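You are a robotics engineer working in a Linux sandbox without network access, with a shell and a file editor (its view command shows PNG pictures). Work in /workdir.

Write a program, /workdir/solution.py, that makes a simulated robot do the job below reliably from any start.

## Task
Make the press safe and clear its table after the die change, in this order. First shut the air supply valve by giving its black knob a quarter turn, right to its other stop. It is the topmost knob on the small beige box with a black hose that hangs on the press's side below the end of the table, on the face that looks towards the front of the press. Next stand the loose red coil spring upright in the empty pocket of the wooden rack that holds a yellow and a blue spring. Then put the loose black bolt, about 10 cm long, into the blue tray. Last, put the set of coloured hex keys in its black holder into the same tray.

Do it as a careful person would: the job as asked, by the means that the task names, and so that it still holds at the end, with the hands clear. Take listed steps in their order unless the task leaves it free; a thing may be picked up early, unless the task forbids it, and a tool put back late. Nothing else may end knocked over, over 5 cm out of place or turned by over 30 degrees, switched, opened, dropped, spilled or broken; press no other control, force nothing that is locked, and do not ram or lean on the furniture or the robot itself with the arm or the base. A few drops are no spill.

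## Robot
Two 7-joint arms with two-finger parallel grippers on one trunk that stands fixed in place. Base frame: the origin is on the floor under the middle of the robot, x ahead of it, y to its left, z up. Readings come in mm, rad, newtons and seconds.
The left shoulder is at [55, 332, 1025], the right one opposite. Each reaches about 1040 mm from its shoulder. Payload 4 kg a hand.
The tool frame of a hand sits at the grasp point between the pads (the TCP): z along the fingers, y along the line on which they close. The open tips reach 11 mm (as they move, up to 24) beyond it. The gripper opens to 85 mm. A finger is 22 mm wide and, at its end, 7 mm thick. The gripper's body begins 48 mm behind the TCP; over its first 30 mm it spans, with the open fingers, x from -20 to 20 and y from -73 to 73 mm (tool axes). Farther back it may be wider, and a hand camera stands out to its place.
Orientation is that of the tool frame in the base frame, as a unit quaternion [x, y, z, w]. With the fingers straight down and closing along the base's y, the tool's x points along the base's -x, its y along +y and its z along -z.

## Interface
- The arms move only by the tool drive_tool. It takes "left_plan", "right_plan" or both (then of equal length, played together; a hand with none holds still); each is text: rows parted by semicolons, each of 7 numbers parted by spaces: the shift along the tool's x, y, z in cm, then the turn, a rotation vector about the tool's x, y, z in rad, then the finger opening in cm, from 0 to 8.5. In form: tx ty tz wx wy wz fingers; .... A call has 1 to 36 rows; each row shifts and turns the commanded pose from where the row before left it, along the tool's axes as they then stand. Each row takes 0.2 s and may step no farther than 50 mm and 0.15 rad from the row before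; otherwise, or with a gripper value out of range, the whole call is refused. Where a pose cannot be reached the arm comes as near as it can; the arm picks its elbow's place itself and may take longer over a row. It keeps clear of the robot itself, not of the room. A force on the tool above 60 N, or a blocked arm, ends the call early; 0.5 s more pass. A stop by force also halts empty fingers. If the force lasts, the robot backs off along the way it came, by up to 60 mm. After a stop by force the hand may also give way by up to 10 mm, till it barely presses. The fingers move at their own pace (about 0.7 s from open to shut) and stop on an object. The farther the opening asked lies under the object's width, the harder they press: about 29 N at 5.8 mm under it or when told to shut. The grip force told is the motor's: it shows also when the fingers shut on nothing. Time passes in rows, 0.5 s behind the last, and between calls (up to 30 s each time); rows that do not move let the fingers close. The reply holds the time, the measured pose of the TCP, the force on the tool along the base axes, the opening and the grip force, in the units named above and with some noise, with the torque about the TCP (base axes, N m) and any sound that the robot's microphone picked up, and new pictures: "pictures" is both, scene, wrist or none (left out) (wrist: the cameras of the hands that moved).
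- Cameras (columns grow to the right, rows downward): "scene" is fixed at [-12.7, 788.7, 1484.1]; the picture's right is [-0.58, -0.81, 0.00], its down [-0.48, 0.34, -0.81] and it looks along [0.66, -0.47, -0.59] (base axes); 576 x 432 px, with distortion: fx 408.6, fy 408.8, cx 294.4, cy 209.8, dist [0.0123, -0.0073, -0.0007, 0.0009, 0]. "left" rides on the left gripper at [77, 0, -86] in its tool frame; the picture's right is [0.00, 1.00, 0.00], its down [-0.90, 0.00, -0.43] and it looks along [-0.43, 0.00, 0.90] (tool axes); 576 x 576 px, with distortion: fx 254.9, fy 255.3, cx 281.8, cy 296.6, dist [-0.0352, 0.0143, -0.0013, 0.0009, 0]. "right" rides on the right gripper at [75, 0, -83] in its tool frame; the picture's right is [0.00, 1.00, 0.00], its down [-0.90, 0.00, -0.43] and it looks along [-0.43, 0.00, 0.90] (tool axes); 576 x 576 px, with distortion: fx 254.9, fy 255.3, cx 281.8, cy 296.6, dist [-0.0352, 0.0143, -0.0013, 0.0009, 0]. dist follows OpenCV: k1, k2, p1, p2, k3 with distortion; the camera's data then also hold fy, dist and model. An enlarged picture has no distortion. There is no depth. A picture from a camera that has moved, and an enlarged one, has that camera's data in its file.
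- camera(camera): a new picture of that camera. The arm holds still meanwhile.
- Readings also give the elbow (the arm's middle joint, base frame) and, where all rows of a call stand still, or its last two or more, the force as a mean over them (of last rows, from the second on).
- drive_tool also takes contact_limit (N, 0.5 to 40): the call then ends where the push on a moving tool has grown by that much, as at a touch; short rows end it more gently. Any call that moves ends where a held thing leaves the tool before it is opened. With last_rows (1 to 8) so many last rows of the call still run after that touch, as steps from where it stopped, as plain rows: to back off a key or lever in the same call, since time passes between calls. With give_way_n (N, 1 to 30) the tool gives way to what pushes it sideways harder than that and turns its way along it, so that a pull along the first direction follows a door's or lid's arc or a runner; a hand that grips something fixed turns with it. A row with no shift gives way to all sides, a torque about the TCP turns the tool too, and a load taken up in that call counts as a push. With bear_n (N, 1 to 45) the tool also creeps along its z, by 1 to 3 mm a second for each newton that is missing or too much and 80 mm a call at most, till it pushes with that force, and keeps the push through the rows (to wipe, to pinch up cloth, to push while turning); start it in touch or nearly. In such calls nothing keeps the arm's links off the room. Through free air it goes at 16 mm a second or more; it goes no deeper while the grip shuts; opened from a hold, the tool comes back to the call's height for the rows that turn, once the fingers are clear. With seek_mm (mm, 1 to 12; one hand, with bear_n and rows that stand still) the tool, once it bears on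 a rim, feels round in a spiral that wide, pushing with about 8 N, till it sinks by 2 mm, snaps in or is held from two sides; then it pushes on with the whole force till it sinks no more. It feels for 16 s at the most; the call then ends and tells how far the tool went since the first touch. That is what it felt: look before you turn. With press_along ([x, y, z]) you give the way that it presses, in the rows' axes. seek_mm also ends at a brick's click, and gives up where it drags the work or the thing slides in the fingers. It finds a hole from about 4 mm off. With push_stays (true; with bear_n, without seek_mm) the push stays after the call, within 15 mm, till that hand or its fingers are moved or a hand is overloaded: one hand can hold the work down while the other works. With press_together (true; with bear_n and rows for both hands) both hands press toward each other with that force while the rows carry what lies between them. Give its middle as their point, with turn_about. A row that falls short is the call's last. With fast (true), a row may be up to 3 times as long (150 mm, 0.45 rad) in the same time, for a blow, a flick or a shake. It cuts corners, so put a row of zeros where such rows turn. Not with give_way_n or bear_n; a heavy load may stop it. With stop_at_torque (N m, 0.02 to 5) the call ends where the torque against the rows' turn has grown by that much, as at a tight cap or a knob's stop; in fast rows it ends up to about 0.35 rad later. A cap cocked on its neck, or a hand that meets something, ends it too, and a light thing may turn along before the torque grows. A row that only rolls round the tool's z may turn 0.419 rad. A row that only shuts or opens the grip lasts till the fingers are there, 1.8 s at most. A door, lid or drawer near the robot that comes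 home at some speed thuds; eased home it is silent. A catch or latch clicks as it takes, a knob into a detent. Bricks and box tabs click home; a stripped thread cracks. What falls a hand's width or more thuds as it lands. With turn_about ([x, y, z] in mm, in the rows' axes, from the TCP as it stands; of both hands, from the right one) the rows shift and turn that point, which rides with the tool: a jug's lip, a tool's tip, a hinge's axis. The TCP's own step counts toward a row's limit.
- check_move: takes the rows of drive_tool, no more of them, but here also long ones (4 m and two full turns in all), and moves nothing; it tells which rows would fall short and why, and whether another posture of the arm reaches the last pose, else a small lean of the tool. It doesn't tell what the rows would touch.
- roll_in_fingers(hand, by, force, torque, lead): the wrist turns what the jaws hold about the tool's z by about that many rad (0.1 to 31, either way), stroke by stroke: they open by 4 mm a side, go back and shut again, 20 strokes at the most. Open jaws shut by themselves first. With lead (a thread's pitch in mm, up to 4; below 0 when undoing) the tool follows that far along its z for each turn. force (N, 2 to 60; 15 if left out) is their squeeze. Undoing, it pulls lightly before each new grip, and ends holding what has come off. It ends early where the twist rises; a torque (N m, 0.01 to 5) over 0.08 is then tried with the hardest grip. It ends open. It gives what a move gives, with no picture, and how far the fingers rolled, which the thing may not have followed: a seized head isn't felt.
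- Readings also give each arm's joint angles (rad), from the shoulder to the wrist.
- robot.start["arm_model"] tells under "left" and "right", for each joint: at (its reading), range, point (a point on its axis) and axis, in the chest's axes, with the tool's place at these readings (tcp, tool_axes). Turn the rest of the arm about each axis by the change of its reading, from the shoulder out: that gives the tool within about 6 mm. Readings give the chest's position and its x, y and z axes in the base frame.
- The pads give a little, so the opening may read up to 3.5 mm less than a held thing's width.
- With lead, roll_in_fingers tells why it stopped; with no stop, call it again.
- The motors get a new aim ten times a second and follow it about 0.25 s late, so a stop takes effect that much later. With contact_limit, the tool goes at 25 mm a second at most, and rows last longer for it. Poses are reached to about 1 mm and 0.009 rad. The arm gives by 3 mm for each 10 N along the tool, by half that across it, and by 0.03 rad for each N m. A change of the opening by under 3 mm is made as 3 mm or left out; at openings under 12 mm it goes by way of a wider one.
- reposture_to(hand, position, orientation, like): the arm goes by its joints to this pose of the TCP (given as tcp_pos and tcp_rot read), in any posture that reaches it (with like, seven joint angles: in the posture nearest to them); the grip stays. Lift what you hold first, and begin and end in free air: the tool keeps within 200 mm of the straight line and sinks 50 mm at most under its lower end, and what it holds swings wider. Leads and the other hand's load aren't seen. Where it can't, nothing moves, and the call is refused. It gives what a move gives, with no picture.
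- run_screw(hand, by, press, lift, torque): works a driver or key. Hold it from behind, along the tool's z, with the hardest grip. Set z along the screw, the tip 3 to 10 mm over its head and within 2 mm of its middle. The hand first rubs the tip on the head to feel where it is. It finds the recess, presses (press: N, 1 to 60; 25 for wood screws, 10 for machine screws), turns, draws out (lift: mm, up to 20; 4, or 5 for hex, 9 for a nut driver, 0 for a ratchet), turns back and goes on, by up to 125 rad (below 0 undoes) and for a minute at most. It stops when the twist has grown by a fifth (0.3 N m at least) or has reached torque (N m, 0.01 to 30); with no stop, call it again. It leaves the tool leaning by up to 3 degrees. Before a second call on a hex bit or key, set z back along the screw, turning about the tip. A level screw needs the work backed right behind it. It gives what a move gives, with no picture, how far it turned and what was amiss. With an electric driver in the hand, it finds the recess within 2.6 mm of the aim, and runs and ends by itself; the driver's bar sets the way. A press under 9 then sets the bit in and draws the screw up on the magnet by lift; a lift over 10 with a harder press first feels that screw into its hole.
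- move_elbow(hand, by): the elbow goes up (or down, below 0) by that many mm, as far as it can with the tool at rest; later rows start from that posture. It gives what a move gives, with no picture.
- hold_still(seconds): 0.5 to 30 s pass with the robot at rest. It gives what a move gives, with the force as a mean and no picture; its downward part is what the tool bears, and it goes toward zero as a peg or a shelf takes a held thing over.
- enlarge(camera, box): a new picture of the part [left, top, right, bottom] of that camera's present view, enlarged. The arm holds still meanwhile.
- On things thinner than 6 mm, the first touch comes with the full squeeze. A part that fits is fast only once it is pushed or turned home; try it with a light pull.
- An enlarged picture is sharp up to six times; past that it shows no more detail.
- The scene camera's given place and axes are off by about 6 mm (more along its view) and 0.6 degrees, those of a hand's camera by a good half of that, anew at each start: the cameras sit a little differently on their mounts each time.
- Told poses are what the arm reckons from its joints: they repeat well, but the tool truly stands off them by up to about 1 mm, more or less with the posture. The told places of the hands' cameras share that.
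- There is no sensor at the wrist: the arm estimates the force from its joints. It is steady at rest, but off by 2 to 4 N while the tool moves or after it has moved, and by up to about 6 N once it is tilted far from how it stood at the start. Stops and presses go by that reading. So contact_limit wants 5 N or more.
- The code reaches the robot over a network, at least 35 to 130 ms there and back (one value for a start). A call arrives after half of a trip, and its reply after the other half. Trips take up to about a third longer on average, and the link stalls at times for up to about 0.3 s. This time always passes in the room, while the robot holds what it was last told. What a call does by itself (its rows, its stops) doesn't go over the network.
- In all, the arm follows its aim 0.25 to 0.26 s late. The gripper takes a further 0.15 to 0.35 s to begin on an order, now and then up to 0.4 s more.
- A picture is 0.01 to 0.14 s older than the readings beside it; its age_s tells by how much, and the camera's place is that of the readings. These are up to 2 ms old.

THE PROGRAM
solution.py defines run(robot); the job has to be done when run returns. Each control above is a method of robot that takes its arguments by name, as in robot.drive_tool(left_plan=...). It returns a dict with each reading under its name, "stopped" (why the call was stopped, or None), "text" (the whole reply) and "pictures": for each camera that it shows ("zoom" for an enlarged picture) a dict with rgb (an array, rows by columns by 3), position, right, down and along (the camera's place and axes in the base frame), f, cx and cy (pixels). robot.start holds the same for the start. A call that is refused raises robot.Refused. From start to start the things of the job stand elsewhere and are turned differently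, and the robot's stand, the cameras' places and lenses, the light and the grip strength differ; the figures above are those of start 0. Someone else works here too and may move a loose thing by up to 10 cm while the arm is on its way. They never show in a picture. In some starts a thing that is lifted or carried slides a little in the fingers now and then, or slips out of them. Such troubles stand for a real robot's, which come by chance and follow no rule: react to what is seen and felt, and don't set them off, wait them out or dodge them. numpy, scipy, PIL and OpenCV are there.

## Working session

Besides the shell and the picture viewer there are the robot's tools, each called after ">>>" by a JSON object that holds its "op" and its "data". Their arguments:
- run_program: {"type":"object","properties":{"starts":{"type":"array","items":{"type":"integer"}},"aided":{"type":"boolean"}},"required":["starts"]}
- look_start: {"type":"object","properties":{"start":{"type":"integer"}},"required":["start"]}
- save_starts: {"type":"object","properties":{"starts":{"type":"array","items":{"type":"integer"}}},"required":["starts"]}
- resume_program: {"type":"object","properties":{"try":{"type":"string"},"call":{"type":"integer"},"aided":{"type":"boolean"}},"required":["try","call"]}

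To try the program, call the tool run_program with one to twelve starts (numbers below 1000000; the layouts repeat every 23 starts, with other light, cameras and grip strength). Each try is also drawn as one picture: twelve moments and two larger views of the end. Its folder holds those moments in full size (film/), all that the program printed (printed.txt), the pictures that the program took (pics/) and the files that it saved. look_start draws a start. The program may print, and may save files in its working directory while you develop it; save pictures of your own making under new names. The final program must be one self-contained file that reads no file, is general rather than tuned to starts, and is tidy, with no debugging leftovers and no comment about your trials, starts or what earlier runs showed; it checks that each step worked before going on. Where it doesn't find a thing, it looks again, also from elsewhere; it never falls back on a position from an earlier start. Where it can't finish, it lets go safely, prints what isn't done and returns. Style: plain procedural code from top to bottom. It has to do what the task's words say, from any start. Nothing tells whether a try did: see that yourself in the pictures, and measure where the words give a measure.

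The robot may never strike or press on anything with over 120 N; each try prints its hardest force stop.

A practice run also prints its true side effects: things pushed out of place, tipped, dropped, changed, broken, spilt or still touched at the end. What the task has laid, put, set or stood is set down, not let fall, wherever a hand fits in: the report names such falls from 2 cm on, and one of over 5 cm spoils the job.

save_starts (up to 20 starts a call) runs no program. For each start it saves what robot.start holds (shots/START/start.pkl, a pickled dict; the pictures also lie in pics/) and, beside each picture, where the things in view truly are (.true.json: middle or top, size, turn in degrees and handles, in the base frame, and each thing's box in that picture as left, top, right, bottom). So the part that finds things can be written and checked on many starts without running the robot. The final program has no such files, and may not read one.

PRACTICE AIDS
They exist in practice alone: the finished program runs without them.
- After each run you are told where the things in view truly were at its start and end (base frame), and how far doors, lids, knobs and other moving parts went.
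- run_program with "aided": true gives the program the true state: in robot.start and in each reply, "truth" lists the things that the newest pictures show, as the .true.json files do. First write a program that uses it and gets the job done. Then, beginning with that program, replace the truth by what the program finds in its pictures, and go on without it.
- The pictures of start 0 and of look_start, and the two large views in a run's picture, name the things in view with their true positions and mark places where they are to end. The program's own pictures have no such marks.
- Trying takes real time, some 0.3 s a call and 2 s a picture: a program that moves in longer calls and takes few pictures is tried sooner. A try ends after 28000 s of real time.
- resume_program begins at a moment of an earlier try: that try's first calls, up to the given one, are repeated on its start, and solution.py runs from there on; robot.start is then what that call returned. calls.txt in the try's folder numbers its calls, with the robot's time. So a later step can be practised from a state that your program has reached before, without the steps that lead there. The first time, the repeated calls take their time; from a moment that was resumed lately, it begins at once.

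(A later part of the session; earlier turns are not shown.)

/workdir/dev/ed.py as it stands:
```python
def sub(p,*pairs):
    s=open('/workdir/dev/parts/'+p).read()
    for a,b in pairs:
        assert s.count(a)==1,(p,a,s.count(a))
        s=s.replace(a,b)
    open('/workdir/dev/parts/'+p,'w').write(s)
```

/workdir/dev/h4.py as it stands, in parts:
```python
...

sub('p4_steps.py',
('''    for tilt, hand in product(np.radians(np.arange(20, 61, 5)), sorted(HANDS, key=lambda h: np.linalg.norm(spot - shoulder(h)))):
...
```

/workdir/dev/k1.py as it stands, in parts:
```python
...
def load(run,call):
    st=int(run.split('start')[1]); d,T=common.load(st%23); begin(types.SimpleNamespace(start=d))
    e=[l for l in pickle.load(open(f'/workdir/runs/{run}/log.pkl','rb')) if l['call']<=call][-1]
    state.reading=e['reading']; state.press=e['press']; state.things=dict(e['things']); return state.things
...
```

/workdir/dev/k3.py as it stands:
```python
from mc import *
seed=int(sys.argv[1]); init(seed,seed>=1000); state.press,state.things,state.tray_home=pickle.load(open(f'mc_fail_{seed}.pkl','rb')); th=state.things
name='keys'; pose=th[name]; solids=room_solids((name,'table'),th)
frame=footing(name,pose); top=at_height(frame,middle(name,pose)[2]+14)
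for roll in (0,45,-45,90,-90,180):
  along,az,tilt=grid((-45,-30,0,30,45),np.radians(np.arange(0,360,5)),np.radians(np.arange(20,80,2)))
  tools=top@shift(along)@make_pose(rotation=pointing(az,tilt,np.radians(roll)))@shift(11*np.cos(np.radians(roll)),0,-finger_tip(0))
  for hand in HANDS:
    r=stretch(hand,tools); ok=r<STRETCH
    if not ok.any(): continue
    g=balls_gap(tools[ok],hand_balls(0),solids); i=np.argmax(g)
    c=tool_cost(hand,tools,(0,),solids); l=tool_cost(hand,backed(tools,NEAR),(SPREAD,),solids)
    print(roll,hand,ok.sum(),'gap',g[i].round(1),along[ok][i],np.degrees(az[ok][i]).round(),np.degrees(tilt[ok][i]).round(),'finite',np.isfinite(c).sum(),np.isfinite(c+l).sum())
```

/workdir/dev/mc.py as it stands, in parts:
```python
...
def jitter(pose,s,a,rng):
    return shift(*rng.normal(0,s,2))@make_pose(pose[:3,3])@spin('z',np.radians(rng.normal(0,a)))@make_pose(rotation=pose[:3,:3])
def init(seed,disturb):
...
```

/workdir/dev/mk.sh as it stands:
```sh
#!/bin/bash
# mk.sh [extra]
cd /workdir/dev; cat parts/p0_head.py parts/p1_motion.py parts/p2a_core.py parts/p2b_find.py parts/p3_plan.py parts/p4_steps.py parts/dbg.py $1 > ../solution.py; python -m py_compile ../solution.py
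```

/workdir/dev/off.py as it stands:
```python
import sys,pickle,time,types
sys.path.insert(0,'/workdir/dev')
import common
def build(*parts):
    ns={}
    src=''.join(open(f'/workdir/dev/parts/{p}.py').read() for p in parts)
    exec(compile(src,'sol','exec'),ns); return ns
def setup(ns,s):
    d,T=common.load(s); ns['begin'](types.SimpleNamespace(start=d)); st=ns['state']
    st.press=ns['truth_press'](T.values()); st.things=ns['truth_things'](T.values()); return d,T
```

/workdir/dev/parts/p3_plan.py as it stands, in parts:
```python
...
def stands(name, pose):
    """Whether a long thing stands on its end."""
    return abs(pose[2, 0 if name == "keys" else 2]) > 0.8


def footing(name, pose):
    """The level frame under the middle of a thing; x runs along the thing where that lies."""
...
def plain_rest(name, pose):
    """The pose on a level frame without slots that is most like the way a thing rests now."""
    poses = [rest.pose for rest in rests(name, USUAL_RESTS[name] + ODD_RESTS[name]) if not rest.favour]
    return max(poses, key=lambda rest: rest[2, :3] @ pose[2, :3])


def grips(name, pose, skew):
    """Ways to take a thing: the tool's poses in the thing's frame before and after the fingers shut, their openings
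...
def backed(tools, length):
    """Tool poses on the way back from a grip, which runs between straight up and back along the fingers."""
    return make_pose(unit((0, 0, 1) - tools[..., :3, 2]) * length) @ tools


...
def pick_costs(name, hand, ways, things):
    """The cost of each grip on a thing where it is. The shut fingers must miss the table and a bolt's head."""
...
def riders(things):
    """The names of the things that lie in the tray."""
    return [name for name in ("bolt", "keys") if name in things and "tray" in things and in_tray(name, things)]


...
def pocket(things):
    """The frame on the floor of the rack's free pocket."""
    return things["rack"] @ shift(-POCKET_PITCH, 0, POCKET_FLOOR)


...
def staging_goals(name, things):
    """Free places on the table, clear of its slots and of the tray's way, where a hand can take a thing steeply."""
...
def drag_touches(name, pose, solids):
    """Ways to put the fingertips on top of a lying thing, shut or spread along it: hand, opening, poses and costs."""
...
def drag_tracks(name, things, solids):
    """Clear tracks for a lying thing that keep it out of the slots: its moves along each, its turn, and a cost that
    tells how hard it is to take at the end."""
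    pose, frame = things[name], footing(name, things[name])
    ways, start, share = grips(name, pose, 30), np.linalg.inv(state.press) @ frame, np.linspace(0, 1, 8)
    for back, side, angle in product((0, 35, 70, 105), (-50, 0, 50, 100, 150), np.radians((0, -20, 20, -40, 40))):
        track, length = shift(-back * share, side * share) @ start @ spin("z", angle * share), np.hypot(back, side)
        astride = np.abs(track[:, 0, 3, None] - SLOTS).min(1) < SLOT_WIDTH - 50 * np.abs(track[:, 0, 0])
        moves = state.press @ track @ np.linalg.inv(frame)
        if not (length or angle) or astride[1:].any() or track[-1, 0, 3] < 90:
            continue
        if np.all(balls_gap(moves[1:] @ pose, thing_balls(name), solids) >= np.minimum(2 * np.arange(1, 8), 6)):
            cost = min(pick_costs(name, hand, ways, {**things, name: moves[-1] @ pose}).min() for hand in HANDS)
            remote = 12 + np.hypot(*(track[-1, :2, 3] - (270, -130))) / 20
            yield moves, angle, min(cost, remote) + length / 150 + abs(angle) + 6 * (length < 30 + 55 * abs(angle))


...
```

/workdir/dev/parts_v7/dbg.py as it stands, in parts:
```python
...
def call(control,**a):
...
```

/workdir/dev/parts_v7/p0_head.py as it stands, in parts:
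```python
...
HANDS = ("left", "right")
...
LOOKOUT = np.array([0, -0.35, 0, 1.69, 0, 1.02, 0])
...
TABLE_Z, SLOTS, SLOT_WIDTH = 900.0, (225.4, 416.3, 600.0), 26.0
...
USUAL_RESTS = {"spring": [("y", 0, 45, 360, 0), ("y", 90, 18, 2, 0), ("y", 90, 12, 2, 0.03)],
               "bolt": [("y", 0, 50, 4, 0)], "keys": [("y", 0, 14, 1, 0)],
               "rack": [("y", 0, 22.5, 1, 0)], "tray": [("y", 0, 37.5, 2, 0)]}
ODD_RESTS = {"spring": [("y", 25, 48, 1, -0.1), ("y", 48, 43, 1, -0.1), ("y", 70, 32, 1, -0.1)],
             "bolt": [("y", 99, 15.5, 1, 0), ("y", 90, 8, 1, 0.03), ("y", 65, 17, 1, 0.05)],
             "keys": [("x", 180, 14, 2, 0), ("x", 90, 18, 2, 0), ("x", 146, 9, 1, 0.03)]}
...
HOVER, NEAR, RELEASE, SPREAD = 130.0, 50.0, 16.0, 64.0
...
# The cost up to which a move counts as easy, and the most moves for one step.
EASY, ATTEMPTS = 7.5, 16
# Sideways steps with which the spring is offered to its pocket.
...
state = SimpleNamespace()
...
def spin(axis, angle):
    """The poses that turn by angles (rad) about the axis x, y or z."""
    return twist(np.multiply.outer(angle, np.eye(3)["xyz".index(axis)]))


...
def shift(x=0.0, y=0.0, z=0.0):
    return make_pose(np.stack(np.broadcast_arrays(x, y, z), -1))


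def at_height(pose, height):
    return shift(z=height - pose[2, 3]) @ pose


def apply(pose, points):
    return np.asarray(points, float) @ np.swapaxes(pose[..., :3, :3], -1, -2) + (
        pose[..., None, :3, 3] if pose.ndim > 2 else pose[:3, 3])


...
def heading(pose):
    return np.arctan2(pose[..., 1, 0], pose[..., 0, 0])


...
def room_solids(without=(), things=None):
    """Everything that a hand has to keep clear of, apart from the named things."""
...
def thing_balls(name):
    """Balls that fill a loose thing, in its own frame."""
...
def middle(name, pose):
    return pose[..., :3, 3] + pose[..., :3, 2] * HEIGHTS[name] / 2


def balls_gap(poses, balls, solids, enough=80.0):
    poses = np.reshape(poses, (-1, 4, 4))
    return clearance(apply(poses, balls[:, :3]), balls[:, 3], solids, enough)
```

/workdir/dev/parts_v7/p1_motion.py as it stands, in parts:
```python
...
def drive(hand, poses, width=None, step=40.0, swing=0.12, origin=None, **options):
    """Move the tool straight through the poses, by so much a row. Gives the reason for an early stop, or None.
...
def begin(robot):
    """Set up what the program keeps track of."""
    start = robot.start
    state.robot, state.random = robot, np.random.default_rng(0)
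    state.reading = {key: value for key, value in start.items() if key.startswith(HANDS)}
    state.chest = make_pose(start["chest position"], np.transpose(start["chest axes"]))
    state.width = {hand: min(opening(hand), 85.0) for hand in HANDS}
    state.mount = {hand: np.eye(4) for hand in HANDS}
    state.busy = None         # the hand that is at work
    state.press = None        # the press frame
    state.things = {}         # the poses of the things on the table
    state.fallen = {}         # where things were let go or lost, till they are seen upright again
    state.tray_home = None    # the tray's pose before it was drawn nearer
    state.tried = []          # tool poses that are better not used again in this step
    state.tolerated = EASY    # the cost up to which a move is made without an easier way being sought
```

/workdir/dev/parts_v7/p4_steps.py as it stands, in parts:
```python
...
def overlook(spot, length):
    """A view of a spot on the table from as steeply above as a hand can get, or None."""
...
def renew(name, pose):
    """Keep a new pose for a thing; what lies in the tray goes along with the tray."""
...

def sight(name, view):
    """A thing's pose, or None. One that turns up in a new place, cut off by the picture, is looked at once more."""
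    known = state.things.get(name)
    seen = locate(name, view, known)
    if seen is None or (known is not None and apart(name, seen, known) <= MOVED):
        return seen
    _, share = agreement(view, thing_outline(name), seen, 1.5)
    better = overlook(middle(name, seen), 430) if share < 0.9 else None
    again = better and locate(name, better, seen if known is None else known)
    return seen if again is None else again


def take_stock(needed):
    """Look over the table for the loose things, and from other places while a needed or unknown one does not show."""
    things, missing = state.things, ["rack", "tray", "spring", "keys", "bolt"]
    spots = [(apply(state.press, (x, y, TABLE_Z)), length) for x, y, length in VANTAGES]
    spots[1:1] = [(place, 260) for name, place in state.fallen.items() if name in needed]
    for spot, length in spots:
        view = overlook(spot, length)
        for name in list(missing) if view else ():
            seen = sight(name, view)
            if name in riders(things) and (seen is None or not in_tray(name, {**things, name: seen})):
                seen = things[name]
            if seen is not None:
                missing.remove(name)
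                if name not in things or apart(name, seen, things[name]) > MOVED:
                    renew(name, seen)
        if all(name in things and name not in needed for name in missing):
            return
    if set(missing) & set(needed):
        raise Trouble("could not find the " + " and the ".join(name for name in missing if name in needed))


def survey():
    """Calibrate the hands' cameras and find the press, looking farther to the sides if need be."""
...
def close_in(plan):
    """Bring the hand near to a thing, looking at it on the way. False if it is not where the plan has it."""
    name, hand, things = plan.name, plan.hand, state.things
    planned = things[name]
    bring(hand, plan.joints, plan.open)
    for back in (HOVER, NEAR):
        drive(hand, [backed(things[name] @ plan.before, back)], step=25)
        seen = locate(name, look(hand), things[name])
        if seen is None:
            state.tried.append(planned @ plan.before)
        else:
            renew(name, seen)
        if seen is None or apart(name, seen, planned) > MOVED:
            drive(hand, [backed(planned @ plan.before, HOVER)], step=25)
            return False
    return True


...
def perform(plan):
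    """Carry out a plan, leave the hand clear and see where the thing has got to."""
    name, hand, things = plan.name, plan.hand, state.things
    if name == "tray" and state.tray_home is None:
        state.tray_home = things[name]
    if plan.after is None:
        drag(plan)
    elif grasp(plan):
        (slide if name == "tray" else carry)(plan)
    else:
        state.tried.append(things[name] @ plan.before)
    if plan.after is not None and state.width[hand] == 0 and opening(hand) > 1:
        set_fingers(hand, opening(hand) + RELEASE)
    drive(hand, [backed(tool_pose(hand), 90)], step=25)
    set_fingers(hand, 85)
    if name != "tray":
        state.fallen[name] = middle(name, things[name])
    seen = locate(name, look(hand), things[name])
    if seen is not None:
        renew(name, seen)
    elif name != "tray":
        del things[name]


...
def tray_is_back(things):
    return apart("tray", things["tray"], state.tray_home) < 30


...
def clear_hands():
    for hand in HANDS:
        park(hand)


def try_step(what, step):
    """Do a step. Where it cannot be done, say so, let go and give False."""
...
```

View /workdir/runs/066_start2012/film.png

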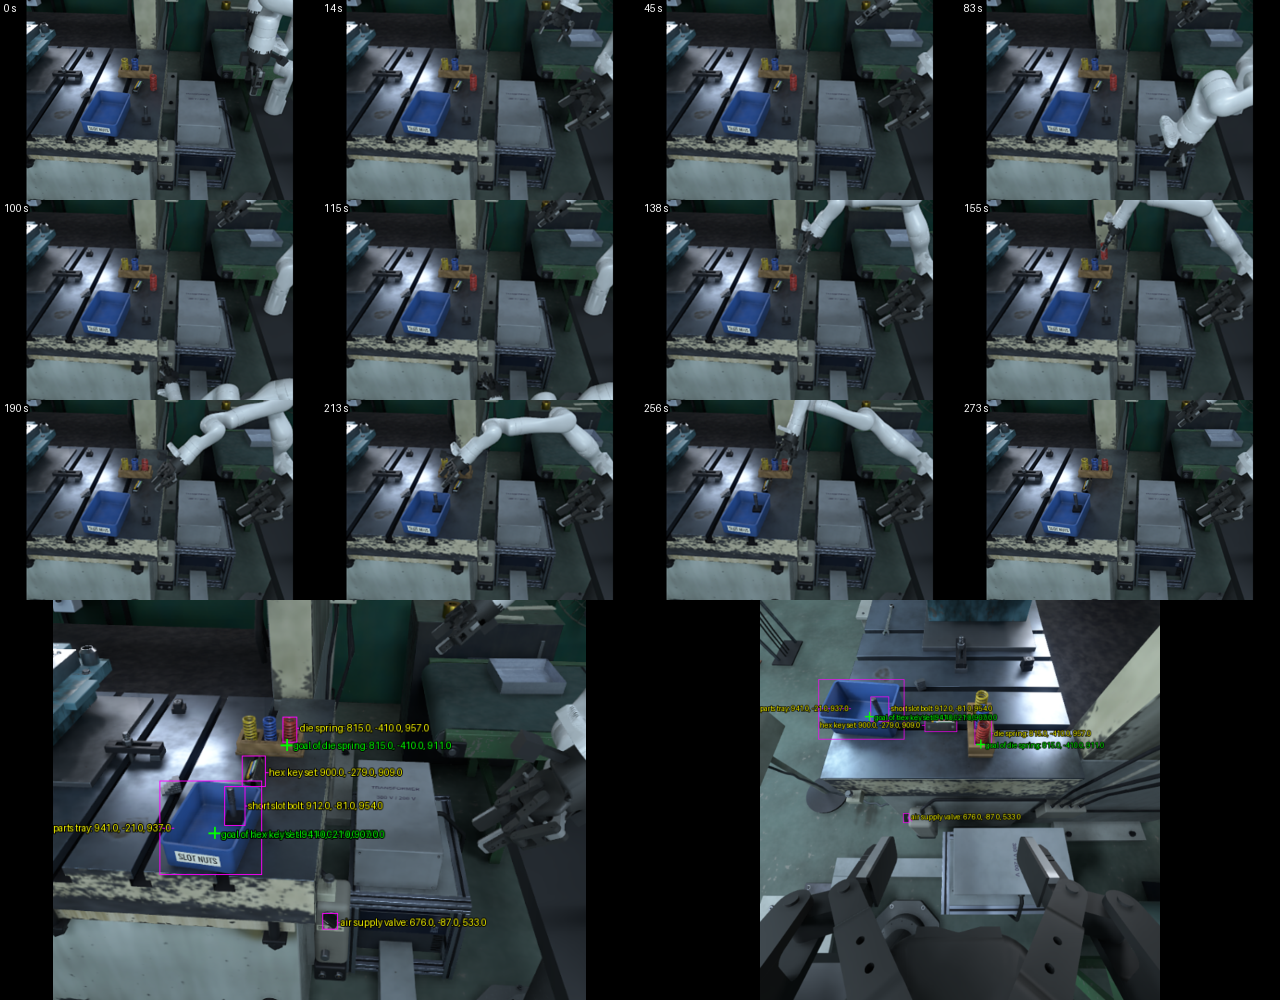

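```bash
cd /workdir/runs/066_start2012; tail -n 22 calls.txt | cut -c1-200; ls pics | tail -n 14 | tr '\n' ' '
```

```text
84 209.3 s drive_tool
85 210.5 s drive_tool
86 212.0 s drive_tool
87 213.4 s drive_tool
88 213.6 s camera
89 220.3 s reposture_to
90 220.5 s camera
91 227.3 s reposture_to
92 227.5 s camera
93 241.5 s reposture_to
94 242.4 s drive_tool
95 242.5 s camera
96 244.5 s drive_tool
97 244.6 s camera
98 251.9 s drive_tool
99 256.0 s reposture_to
100 256.9 s drive_tool
101 257.0 s camera
102 264.3 s drive_tool
103 268.9 s reposture_to
104 270.9 s reposture_to
105 272.8 s reposture_to
102_right.json 102_right.png 110_right.json 110_right.png 112_right.json 112_right.png 115_right.json 115_right.png 119_right.json 119_right.png 121_right.json 121_right.png 126_right.json 126_right.png 
```

```bash
cd /workdir/runs/066_start2012/pics; python - <<'EOF'
from PIL import Image
ims=[Image.open(f'{n}_right.png').convert('RGB') for n in (115,119,121,126)]
o=Image.new('RGB',(1152,1152))
for i,m in enumerate(ims): o.paste(m,((i%2)*576,(i//2)*576))
o.save('/workdir/dev/t.png')
EOF
```

```text
(no output)
```

View /workdir/dev/t.png

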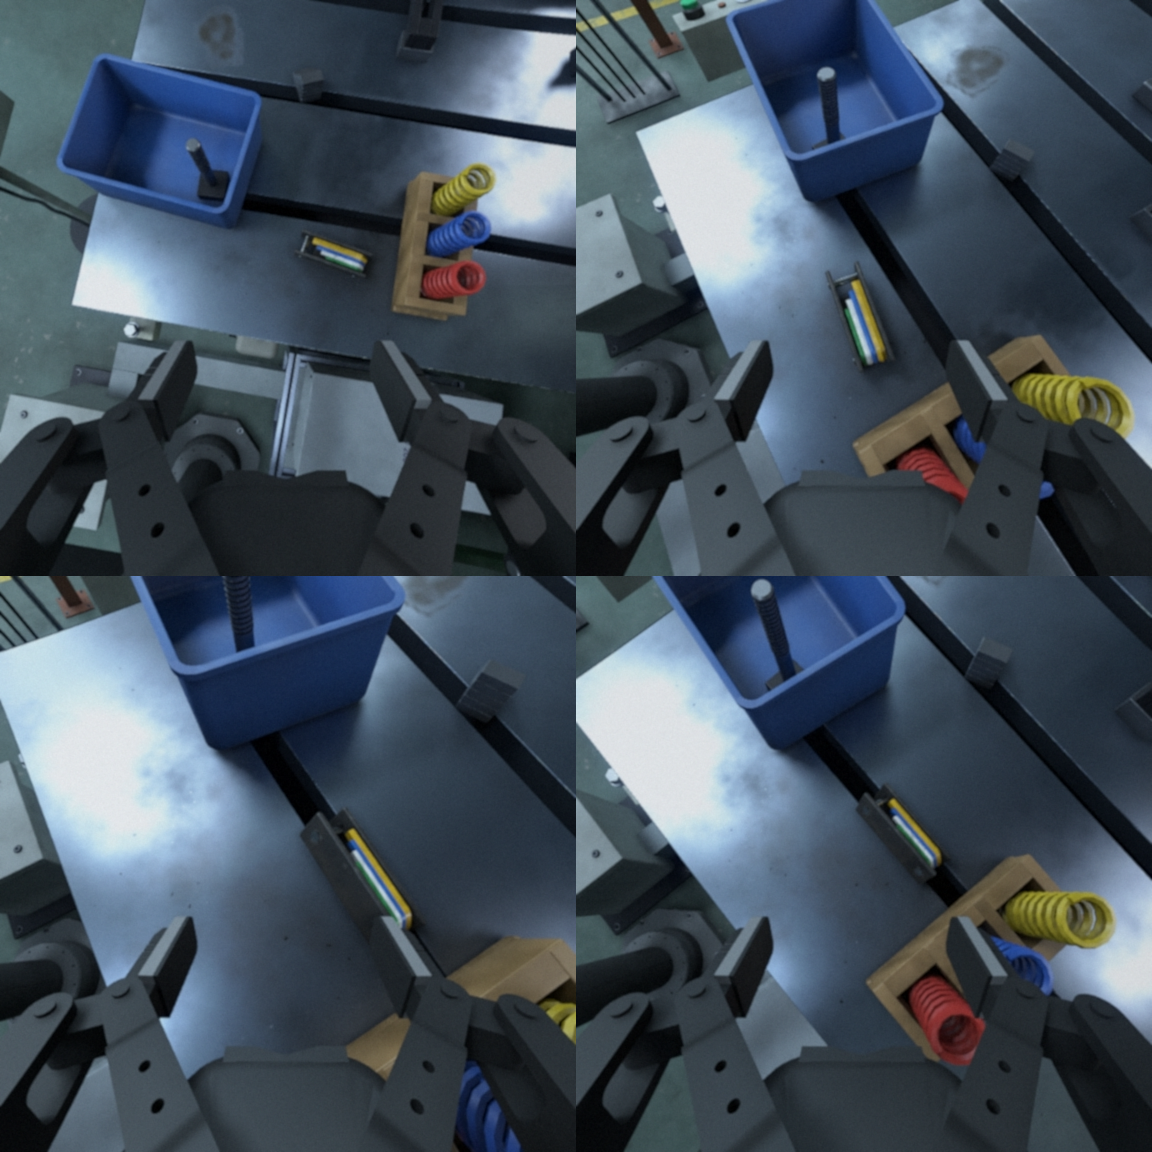

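```bash
cd /workdir/dev; python - <<'EOF'
from ed import sub
sub('p0_head.py',
('''               "bolt": [("y", 0, 50, 4, 0)], "keys": [("y", 0, 14, 1, 0)],
               "rack": [("y", 0, 22.5, 1, 0)], "tray": [("y", 0, 37.5, 2, 0)]}
''','''               "keys": [("y", 0, 14, 1, 0), ("x", 34, 9, 1, -0.01), ("x", -34, 9, 1, -0.01)],
               "bolt": [("y", 0, 50, 4, 0)], "rack": [("y", 0, 22.5, 1, 0)], "tray": [("y", 0, 37.5, 2, 0)]}
'''))
sub('p3_plan.py',
('''        if not (length or angle) or astride[1:].any() or track[-1, 0, 3] < 90:
''','''        if not (length or angle) or astride[-1] or np.any(astride[1:] > astride[:-1]) or track[-1, 0, 3] < 90:
'''))
EOF
cat > exp5.py <<'EOF'

def run(robot):
    begin(robot); survey(); take_stock(())
    print([t for t in call('camera',camera='scene')['truth'] if t['name']=='hex key set'])
    try_step('keys',partial(put_in_tray,'keys')); try_step('back',put_tray_back); clear_hands()
EOF
./mk.sh exp5.py
```

```text
(no output)
```

>>> {"op": "resume_program", "data": {"try": "066_start2012", "call": 105, "aided": true}}

```text
start 2012: the program ran to its end; ended at 599 s after 132 calls; force stops 0; side effects: none; picture: runs/067_start2012/film.png
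truly, at the start (base frame, mm): air supply valve middle [676.0, -87.0, 533.0], turned to 45.0 degrees (shut -45.0, open 45.0); die spring middle [752.0, -271.0, 945.0], turned 180.0 degrees; free spring pocket top [815.0, -410.0, 911.0], turned 90.0 degrees; short slot bolt middle [760.0, -9.0, 950.0], turned -171.0 degrees; parts tray middle [941.0, -21.0, 937.0], turned 174.0 degrees; hex key set middle [837.0, -270.0, 914.0], turned 80.0 degrees
truly, at the end (base frame, mm): air supply valve middle [676.0, -87.0, 533.0], turned to -45.0 degrees (shut -45.0, open 45.0); die spring middle [815.0, -410.0, 957.0], turned 174.0 degrees; free spring pocket top [815.0, -410.0, 911.0], turned 90.0 degrees; short slot bolt middle [914.0, -83.0, 954.0], turned -178.0 degrees; parts tray middle [944.0, -23.0, 937.0], turned 174.0 degrees; hex key set middle [950.0, 6.0, 918.0], turned 5.0 degrees
truly, parts that move: air supply valve turns from -45 (shut) to 45 (open) degrees: 45 at the start, -45 to 45 on the way, -45 at the end
[{'name': 'hex key set', 'centre': [900.0, -279.0, 909.0], 'size': [105.0, 36.0, 28.0], 'yaw': 90.0, 'tilt': 28, 'foot_top_z': [888.0, 930.0]}]
drag-keys/r/c4/t36 move-keys/r/c5/t50 move-tray/r/c4/t40 move-keys/r/c5/t30 move-tray/l/c5/t55
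```

```bash
cd /workdir/runs/067_start2012; grep -v "locate \(rack\|spring\|tray\|bolt\)" debug.txt | sed -n 6,50p | cut -c1-190
```

```text
  [6] 281.4 drive l [ 446.5  372.3 1282.8] w85.1 g0.0 F[-0.2, -2.2, -1.1]  
  [7] picture survey
  [8] picture survey
  [9] 286.7 drive r [ 434.  -348.4 1273.7] w85.1 g0.0 F[-0.6, -2.8, -0.6]  
  [10] picture survey
  [11] 288.6 drive r [ 445.3 -283.7 1282. ] w85.1 g0.0 F[0.4, -2.6, 0.0]  
  [12] picture survey
     press (array([678.09, -99.26]), np.float64(0.26)) [0.45, 0.17, 0.48, 0.54] [(array([ 1.88, -1.03,  1.76]), array([0.08, 0.36, 0.13])), (array([-1.54, -0.75, -1.76]), array([ 0.1 ,  0.12
  [16] picture stock
     locate keys [0.34, 0.42, 0.38] None   13.5s
  [18] picture stock
     locate keys [0.34, 0.47, 0.23] ([900.0, -283.0, 909.0], 90, 'up 0.8') err -0.2 -3.7 0.0 yaw 0.0 tilt 28  8.5s
  [19] picture 
  [21] picture stock
     locate keys [0.43, 0.34, 0.43, 0.41] ([900.0, -279.0, 909.0], 90, 'up 0.8') err 0.2 -0.2 0.0 yaw 0.0 tilt 28 moved 4 8.6s
PLAN drag-keys/r/c4/t36 from [ 891.98 -282.79  897.39] to [ 822.2  -230.43  897.39]
  [22] 367.9 drive r [ 713.2 -218.2 1159.3] w64.3 g0.0 F[-1.3, -2.7, 0.2]  
  [24] 370.5 drive r [ 857.8 -282.8 1067.9] w64.3 g0.1 F[-1.0, -1.9, 1.1]  
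  [25] picture keys back 130 keys [ 900. -279.  902.] 90
     locate keys [0.61] ([900.0, -276.0, 909.0], 90, 'up 0.8') err -0.5 2.6 0.0 yaw 0.0 tilt 28 moved 6 0.4s
  [26] 372.5 drive r [ 881.7 -277.   992.2] w64.3 g0.1 F[-0.7, -2.5, 1.3]  
  [27] picture keys back 50 keys [ 900. -279.  902.] 90
     locate keys [0.67] ([899.0, -277.0, 909.0], 90, 'up 0.8') err -0.7 2.3 0.0 yaw 0.0 tilt 28 moved 1 0.3s
  [28] 373.8 drive r [ 881.4 -277.1  992. ] w64.3 g0.1 F[-0.5, -2.6, 1.1]  
  [29] 375.9 drive r [ 897.8 -276.2  958. ] w64.3 g0.1 F[-1.9, -3.6, 1.3]  
  [30] 376.8 drive r [ 897.4 -276.6  954.2] w64.3 g0.1 F[-0.4, -2.2, -0.1]  
  [31] 379.1 drive r [ 898.1 -277.2  946.1] w64.3 g0.1 F[-0.1, -2.5, 2.1] stopped in row 8 (right hand): the force on the tool changed by as much as was asked; the  
  [32] 383.9 drive r [ 830.3 -233.9  948.5] w64.8 g1.0 F[4.3, -4.0, 9.4]  
  [33] 385.3 drive r [ 801.4 -223.3 1023.6] w64.3 g0.1 F[-0.1, -1.5, -0.1]  
  [34] 386.8 drive r [ 801.6 -223.3 1023.8] w85.1 g0.1 F[-0.3, -1.7, 0.2]  
  [35] picture keys left keys [ 835. -238.  914.] 75
     locate keys [0.43, 0.43, 0.15, 0.71, 0.36, 0.36] ([837.0, -238.0, 914.0], 74, 'up 1.0') err 0.7 -1.4 0.0 yaw -0.6 moved 19 11.2s
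  [37] picture stock
     locate keys [0.64] ([836.0, -238.0, 914.0], 75, 'up 1.0') err 0.2 -0.6 0.0 yaw -0.1 moved 1 0.2s
PLAN move-keys/r/c5/t50 from [ 836.56 -237.66  900.  ] to [ 793.87 -268.73  900.  ]
  [38] 413.9 drive r [ 712.8 -218.4 1159.3] w64.3 g0.1 F[-0.2, -1.7, -0.1]  
  [41] 420.9 drive r [ 808.9 -295.  1045.6] w64.3 g0.2 F[-0.7, -0.9, -0.3]  
  [42] picture keys back 130 keys [ 835. -238.  914.] 75
     locate keys [0.75] ([835.0, -239.0, 914.0], 75, 'up 1.0') err -0.5 -0.3 0.0 yaw -0.0 moved 2 0.4s
  [43] 422.9 drive r [ 823.5 -265.5  973. ] w64.3 g0.1 F[-0.6, -2.4, -2.4]  
  [44] picture keys back 50 keys [ 835. -238.  914.] 75
     locate keys [0.76] ([835.0, -239.0, 914.0], 75, 'up 1.0') err -1.0 -0.3 0.0 yaw -0.4 moved 1 0.4s
  [45] 426.1 drive r [ 830.9 -248.   926.3] w64.3 g0.1 F[-1.1, -1.1, -1.6]  
  [46] 428.1 drive r [ 831.  -247.6  927.8] w36.0 g20.7 F[0.2, -1.1, 0.3]  
  [47] 429.6 drive r [ 830.8 -247.6  947.9] w36.0 g20.5 F[-2.1, -1.1, -2.4]  
```

```bash
cd /workdir/dev; python - <<'EOF'
from ed import sub
sub('p0_head.py',('("x", 34, 9, 1, -0.01), ("x", -34, 9, 1, -0.01)','("x", 31, 9, 1, -0.01), ("x", -31, 9, 1, -0.01)'),
('''# where things were let go or lost, till they are seen upright again''','''# where things were let go or lost, till they are seen upright again''') if False else ('EASY, ATTEMPTS = 7.5, 16','EASY, ATTEMPTS = 7.5, 16'))
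sub('p4_steps.py',
('''def sight(name, view):''','''def doubt(name):
    """Reckon with a thing having fallen over near its last place."""
    if name in ODD_RESTS and name in state.things:
        state.fallen[name] = middle(name, state.things[name])


def sight(name, view):'''),
('''    for spot, length in spots:
        view = overlook(spot, length)
        for name in list(missing) if view else ():
            seen = sight(name, view)
''','''    for count, (spot, length) in enumerate(spots):
        view = overlook(spot, length)
        for name in list(missing) if view else ():
            if count > 2:
                doubt(name)
            seen = sight(name, view)
'''),
('''            drive(hand, [backed(planned @ plan.before, HOVER)], step=25)
            return False
''','''            doubt(name)
            drive(hand, [backed(planned @ plan.before, HOVER)], step=25)
            return False
'''),
('''    if name != "tray":
        state.fallen[name] = middle(name, things[name])
    seen = locate''','''    doubt(name)
    seen = locate'''))
EOF
cat > mc2.py <<'EOF'
from mc import *
def settle(n,p):
    if n!='keys': return p
    q=np.linalg.inv(state.press)@footing(n,p); d=q[0,3]-np.array(SLOTS); k=np.argmin(np.abs(d))
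    if abs(d[k])<13 and abs(q[0,0])<0.2:
        yaw=np.sign(q[1,0])*np.pi/2; s=np.random.default_rng(int(abs(q[1,3])*100)).choice((-1,1))
        return state.press@shift(SLOTS[k],q[1,3],TABLE_Z+9)@spin('z',yaw)@spin('x',s*np.radians(31))@shift(z=-14)
    return p
def level(n,p): return footing(n,p)@plain_rest(n,p) if n=='keys' and p[2,2]<.99 else p
def push(n,th,rng):
    for _ in range(80):
        a=rng.uniform(0,2*np.pi); r=rng.uniform(30,100)
        p=jitter(shift(r*np.cos(a),r*np.sin(a))@level(n,th[n]),0,8,rng); q=apply(np.linalg.inv(state.press),p[:3,3]); m=100 if n=='tray' else 45
        if balls_gap(p,thing_balls(n),room_solids((n,'table',*(riders(th) if n=='tray' else ()))))[0]>8 and q[0]>24+m and q[1]<198-m:
            p=settle(n,p); renew(n,p); return f"<{n}{r*np.cos(a):+.0f}{r*np.sin(a):+.0f}{'S' if p[2,2]<.99 else ''}>"
    return '<>'
def trial(seed,target):
    rng=np.random.default_rng(seed); off.setup(ns,seed%23)
    for h in HANDS: state.reading[h+'_joint angles']=LOOKOUT
    M=shift(*rng.uniform(-4,4,2)); state.press=M@state.press
    th=state.things={k:M@v for k,v in state.things.items()}
    log=[]; ok=True; t0=time.time(); wait=0 if target!='keys' else int(rng.random()<.25)
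    steps=[(in_pocket,plan_spring)]+[(partial(in_tray,n),partial(plan_into_tray,n)) for n in ('bolt','keys')]+[(lambda t:state.tray_home is None or tray_is_back(t),plan_tray_back)]
    if target=='spring': steps=steps[:1]
    else: th['spring']=pocket(th); steps=steps[1:2] if target=='bolt' else steps[1:]
    if target!='tray' and wait==0: log.append(push(target,th,rng)); wait=-1
    for done,choose in steps:
        state.tried=[]
        for attempt in range(10):
            if done(th): break
            state.tolerated=EASY+attempt/2
            p=choose(th)
            if not p: log.append('NONE'); break
            if p.name==target:
                wait-=1
                if wait==-1: log.append(push(target,th,rng)); continue
            tool=th[p.name]@p.before
            log.append(f"{'D' if p.after is None else ''}{p.name}/{p.hand[0]}/c{p.cost:.0f}/t{np.degrees(np.arccos(-tool[2,2])):.0f}"+('!' if tool[2,0]<0 else ''))
            if p.name=='tray' and state.tray_home is None: state.tray_home=th['tray']
            state.busy=p.hand
            if p.after is None: state.tried.append(tool)
            g=level(p.name,p.goal); g=at_height(g,TABLE_Z) if p.after is None and p.name=='keys' else g
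            renew(p.name,settle(p.name,jitter(g,*((6,6) if p.after is None else (3.5,10) if p.name=='bolt' else (2.5,1)),rng)) if g[2,3]<902 else g)
        if not done(th):
            ok=False; pickle.dump((state.press,th,state.tray_home),open(f'mc_fail_{seed}.pkl','wb')); break
        log.append('|')
    print('OK  ' if ok else 'FAIL',seed,seed%23,' '.join(log),f'{time.time()-t0:.0f}s',flush=True)
if __name__=='__main__':
    for seed in (range(int(sys.argv[2]),int(sys.argv[3])) if ',' not in sys.argv[2] else map(int,sys.argv[2].strip(',').split(','))): trial(seed,sys.argv[1])
EOF
rm -f mc_fail_*; (timeout 560 python mc2.py spring 3000 3460 > m_s.txt 2>&1 & timeout 560 python mc2.py bolt 4000 4460 > m_b.txt 2>&1; wait); grep -c ^OK m_s.txt m_b.txt; grep -v ^OK m_s.txt m_b.txt | cut -c1-200 | head -40
```

```text
m_s.txt:459
m_b.txt:354
m_s.txt:FAIL 3244 1 <spring+78-57> NONE 2s
```

```bash
cd /workdir/dev; echo spring; awk '{n=0; for(i=4;i<=NF;i++) if($i ~ /\//) n++; print n}' m_s.txt | sort | uniq -c; echo bolt; awk '{n=0; for(i=4;i<=NF;i++) if($i ~ /\//) n++; print n}' m_b.txt | sort | uniq -c; grep -o "spring/./c[0-9]*/t[0-9]*" m_s.txt | cut -d/ -f3 | sort | uniq -c; grep -o "bolt/./c[0-9]*/t[0-9]*" m_b.txt | cut -d/ -f3 | sort | uniq -c
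cat > k4.py <<'EOF'
from mc import *
seed=int(sys.argv[1]); n=sys.argv[2]; init(seed,False); state.press,state.things,state.tray_home=pickle.load(open(f'mc_fail_{seed}.pkl','rb')); th=state.things
I=np.linalg.inv(state.press)
for k,v in th.items(): print(k,(I@v)[:3,3].round(),np.degrees(heading(I@v)).round(),v[:2,3].round(),v[2,2].round(2))
for sk in (10,30):
    w=grips(n,th[n],sk); print('picks',[np.isfinite(pick_costs(n,h,w,th)).sum() for h in HANDS])
print('staging goals',len(staging_goals(n,th)[0]))
if not stands(n,th[n]):
    print('tracks',len(list(drag_tracks(n,th,room_solids((n,'table'),th)))))
    print('touch',[(h,w,int(np.isfinite(c).sum())) for h,w,t,c in drag_touches(n,th[n],room_solids((n,'table'),th))])
EOF
python k4.py 3244 spring
nohup python mc2.py keys 5000 5400 > m_k1.txt 2>&1 &
nohup python mc2.py keys 6000 6400 > m_k2.txt 2>&1 &
```

```text
spring
      1 0
    457 1
      2 2
bolt
    354 1
    457 c2
      1 c3
      1 c5
      1 c6
      1 c8
    268 c5
     86 c6
spring [ 336. -289.  900.] 169.0 [ 965. -336.] 1.0
rack [ 197. -310.  900.] 0.0 [ 825. -357.] 1.0
bolt [ 67. -48. 900.] 54.0 [695. -95.] 1.0
tray [357. 126. 900.] -79.0 [985.  79.] 1.0
keys [ 324. -116.  900.] -72.0 [ 952. -163.] 1.0
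picks [np.int64(0), np.int64(3)]
picks [np.int64(0), np.int64(2)]
staging goals 520
```

```bash
sleep 575; cd /workdir/dev; grep -c ^OK m_k1.txt m_k2.txt; grep -v ^OK m_k1.txt m_k2.txt | cut -c1-200
```

```text
m_k1.txt:22
m_k2.txt:21
```

```bash
sleep 575; sleep 0
```

```text
(no output)
```

```bash
sleep 575
```

```text
(no output)
```

```bash
sleep 575
```

```text
(no output)
```

```bash
sleep 575
```

```text
(no output)
```

```bash
sleep 570; cd /workdir/dev; grep -c ^OK m_k1.txt m_k2.txt; grep -v ^OK m_k1.txt m_k2.txt | cut -c1-260
```

```text
m_k1.txt:129
m_k2.txt:144
m_k1.txt:FAIL 5030 16 <keys+8-59> bolt/r/c5/t50 | NONE 13s
m_k1.txt:FAIL 5053 16 <keys+6-66> bolt/r/c6/t50 | NONE 10s
m_k2.txt:FAIL 6063 14 <keys-21-62> bolt/r/c6/t60 | NONE 10s
```

```bash
cd /workdir/dev; cat m_k1.txt m_k2.txt | awk '{n=0; for(i=4;i<=NF;i++) if($i ~ /\//) n++; print n}' | sort -n | uniq -c | tr '\n' ';'; echo; cat m_k1.txt m_k2.txt | awk '{n=0; for(i=4;i<=NF;i++) if($i ~ /\//) n++; if(n>=8) print}' | cut -c1-250; grep -c "S>" m_k1.txt m_k2.txt; for s in 5030 5053 6063; do python k4.py $s keys | grep "keys\|touch\|tracks"; python k3.py $s; done
```

```text
      3 1;     66 2;     27 3;     49 4;     84 5;     47 6;      1 7;      2 8;
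OK   5016 2 <keys-30-62> bolt/l/c5/t45 | Dkeys/r/c35/t56 Dkeys/r/c31/t68 Dkeys/r/c7/t56 keys/r/c5/t45 tray/l/c4/t50 keys/r/c5/t35 | tray/r/c4/t60 | 46s
OK   5059 22 <keys+2-69> bolt/l/c5/t45 | Dkeys/r/c10/t56 Dkeys/r/c10/t52 Dkeys/r/c4/t36 keys/r/c4/t35 tray/r/c4/t50 keys/r/c5/t35 | tray/r/c4/t50 | 134s
m_k1.txt:2
m_k2.txt:3
keys [ 436. -336.  900.] -40.0 [1061. -490.] 1.0
tracks 76
touch [('left', 0, 0), ('right', 0, 0), ('left', 64.0, 0), ('right', 64.0, 0)]
0 right 348 gap 16.4 -45 5.0 64.0 finite 16 12
45 right 366 gap 0.5 -30 5.0 66.0 finite 0 0
-45 right 368 gap 4.9 -45 0.0 78.0 finite 4 4
90 right 391 gap -4.9 0 50.0 68.0 finite 0 0
-90 right 391 gap 7.7 -45 0.0 70.0 finite 8 8
180 right 348 gap 18.7 -45 5.0 64.0 finite 12 8
keys [ 433. -343.  900.] -31.0 [1061. -493.] 1.0
tracks 83
touch [('left', 0, 0), ('right', 0, 0), ('left', 64.0, 0), ('right', 64.0, 0)]
0 right 343 gap 6.5 -45 355.0 72.0 finite 0 0
45 right 361 gap -4.5 -30 0.0 62.0 finite 0 0
-45 right 363 gap 0.5 -45 0.0 60.0 finite 0 0
90 right 380 gap -2.4 0 40.0 68.0 finite 0 0
-90 right 380 gap 2.6 -45 350.0 72.0 finite 0 0
180 right 343 gap 11.5 -45 355.0 64.0 finite 0 0
keys [ 387. -322.  900.] -159.0 [1016. -475.] 1.0
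tracks 44
touch [('left', 0, 0), ('right', 0, 0), ('left', 64.0, 0), ('right', 64.0, 0)]
0 right 821 gap 14.7 -30 125.0 70.0 finite 17 7
45 right 857 gap 4.2 30 180.0 58.0 finite 5 5
-45 right 858 gap 3.7 -45 140.0 62.0 finite 0 0
90 right 888 gap -3.2 45 185.0 60.0 finite 0 0
-90 right 888 gap 9.8 -45 130.0 68.0 finite 5 5
180 right 821 gap 14.7 -30 125.0 70.0 finite 12 3
```

```bash
cd /workdir/dev; pkill -f mc2.py; ./mk.sh; cp -r parts parts_v8
```

```text
(no output)
```

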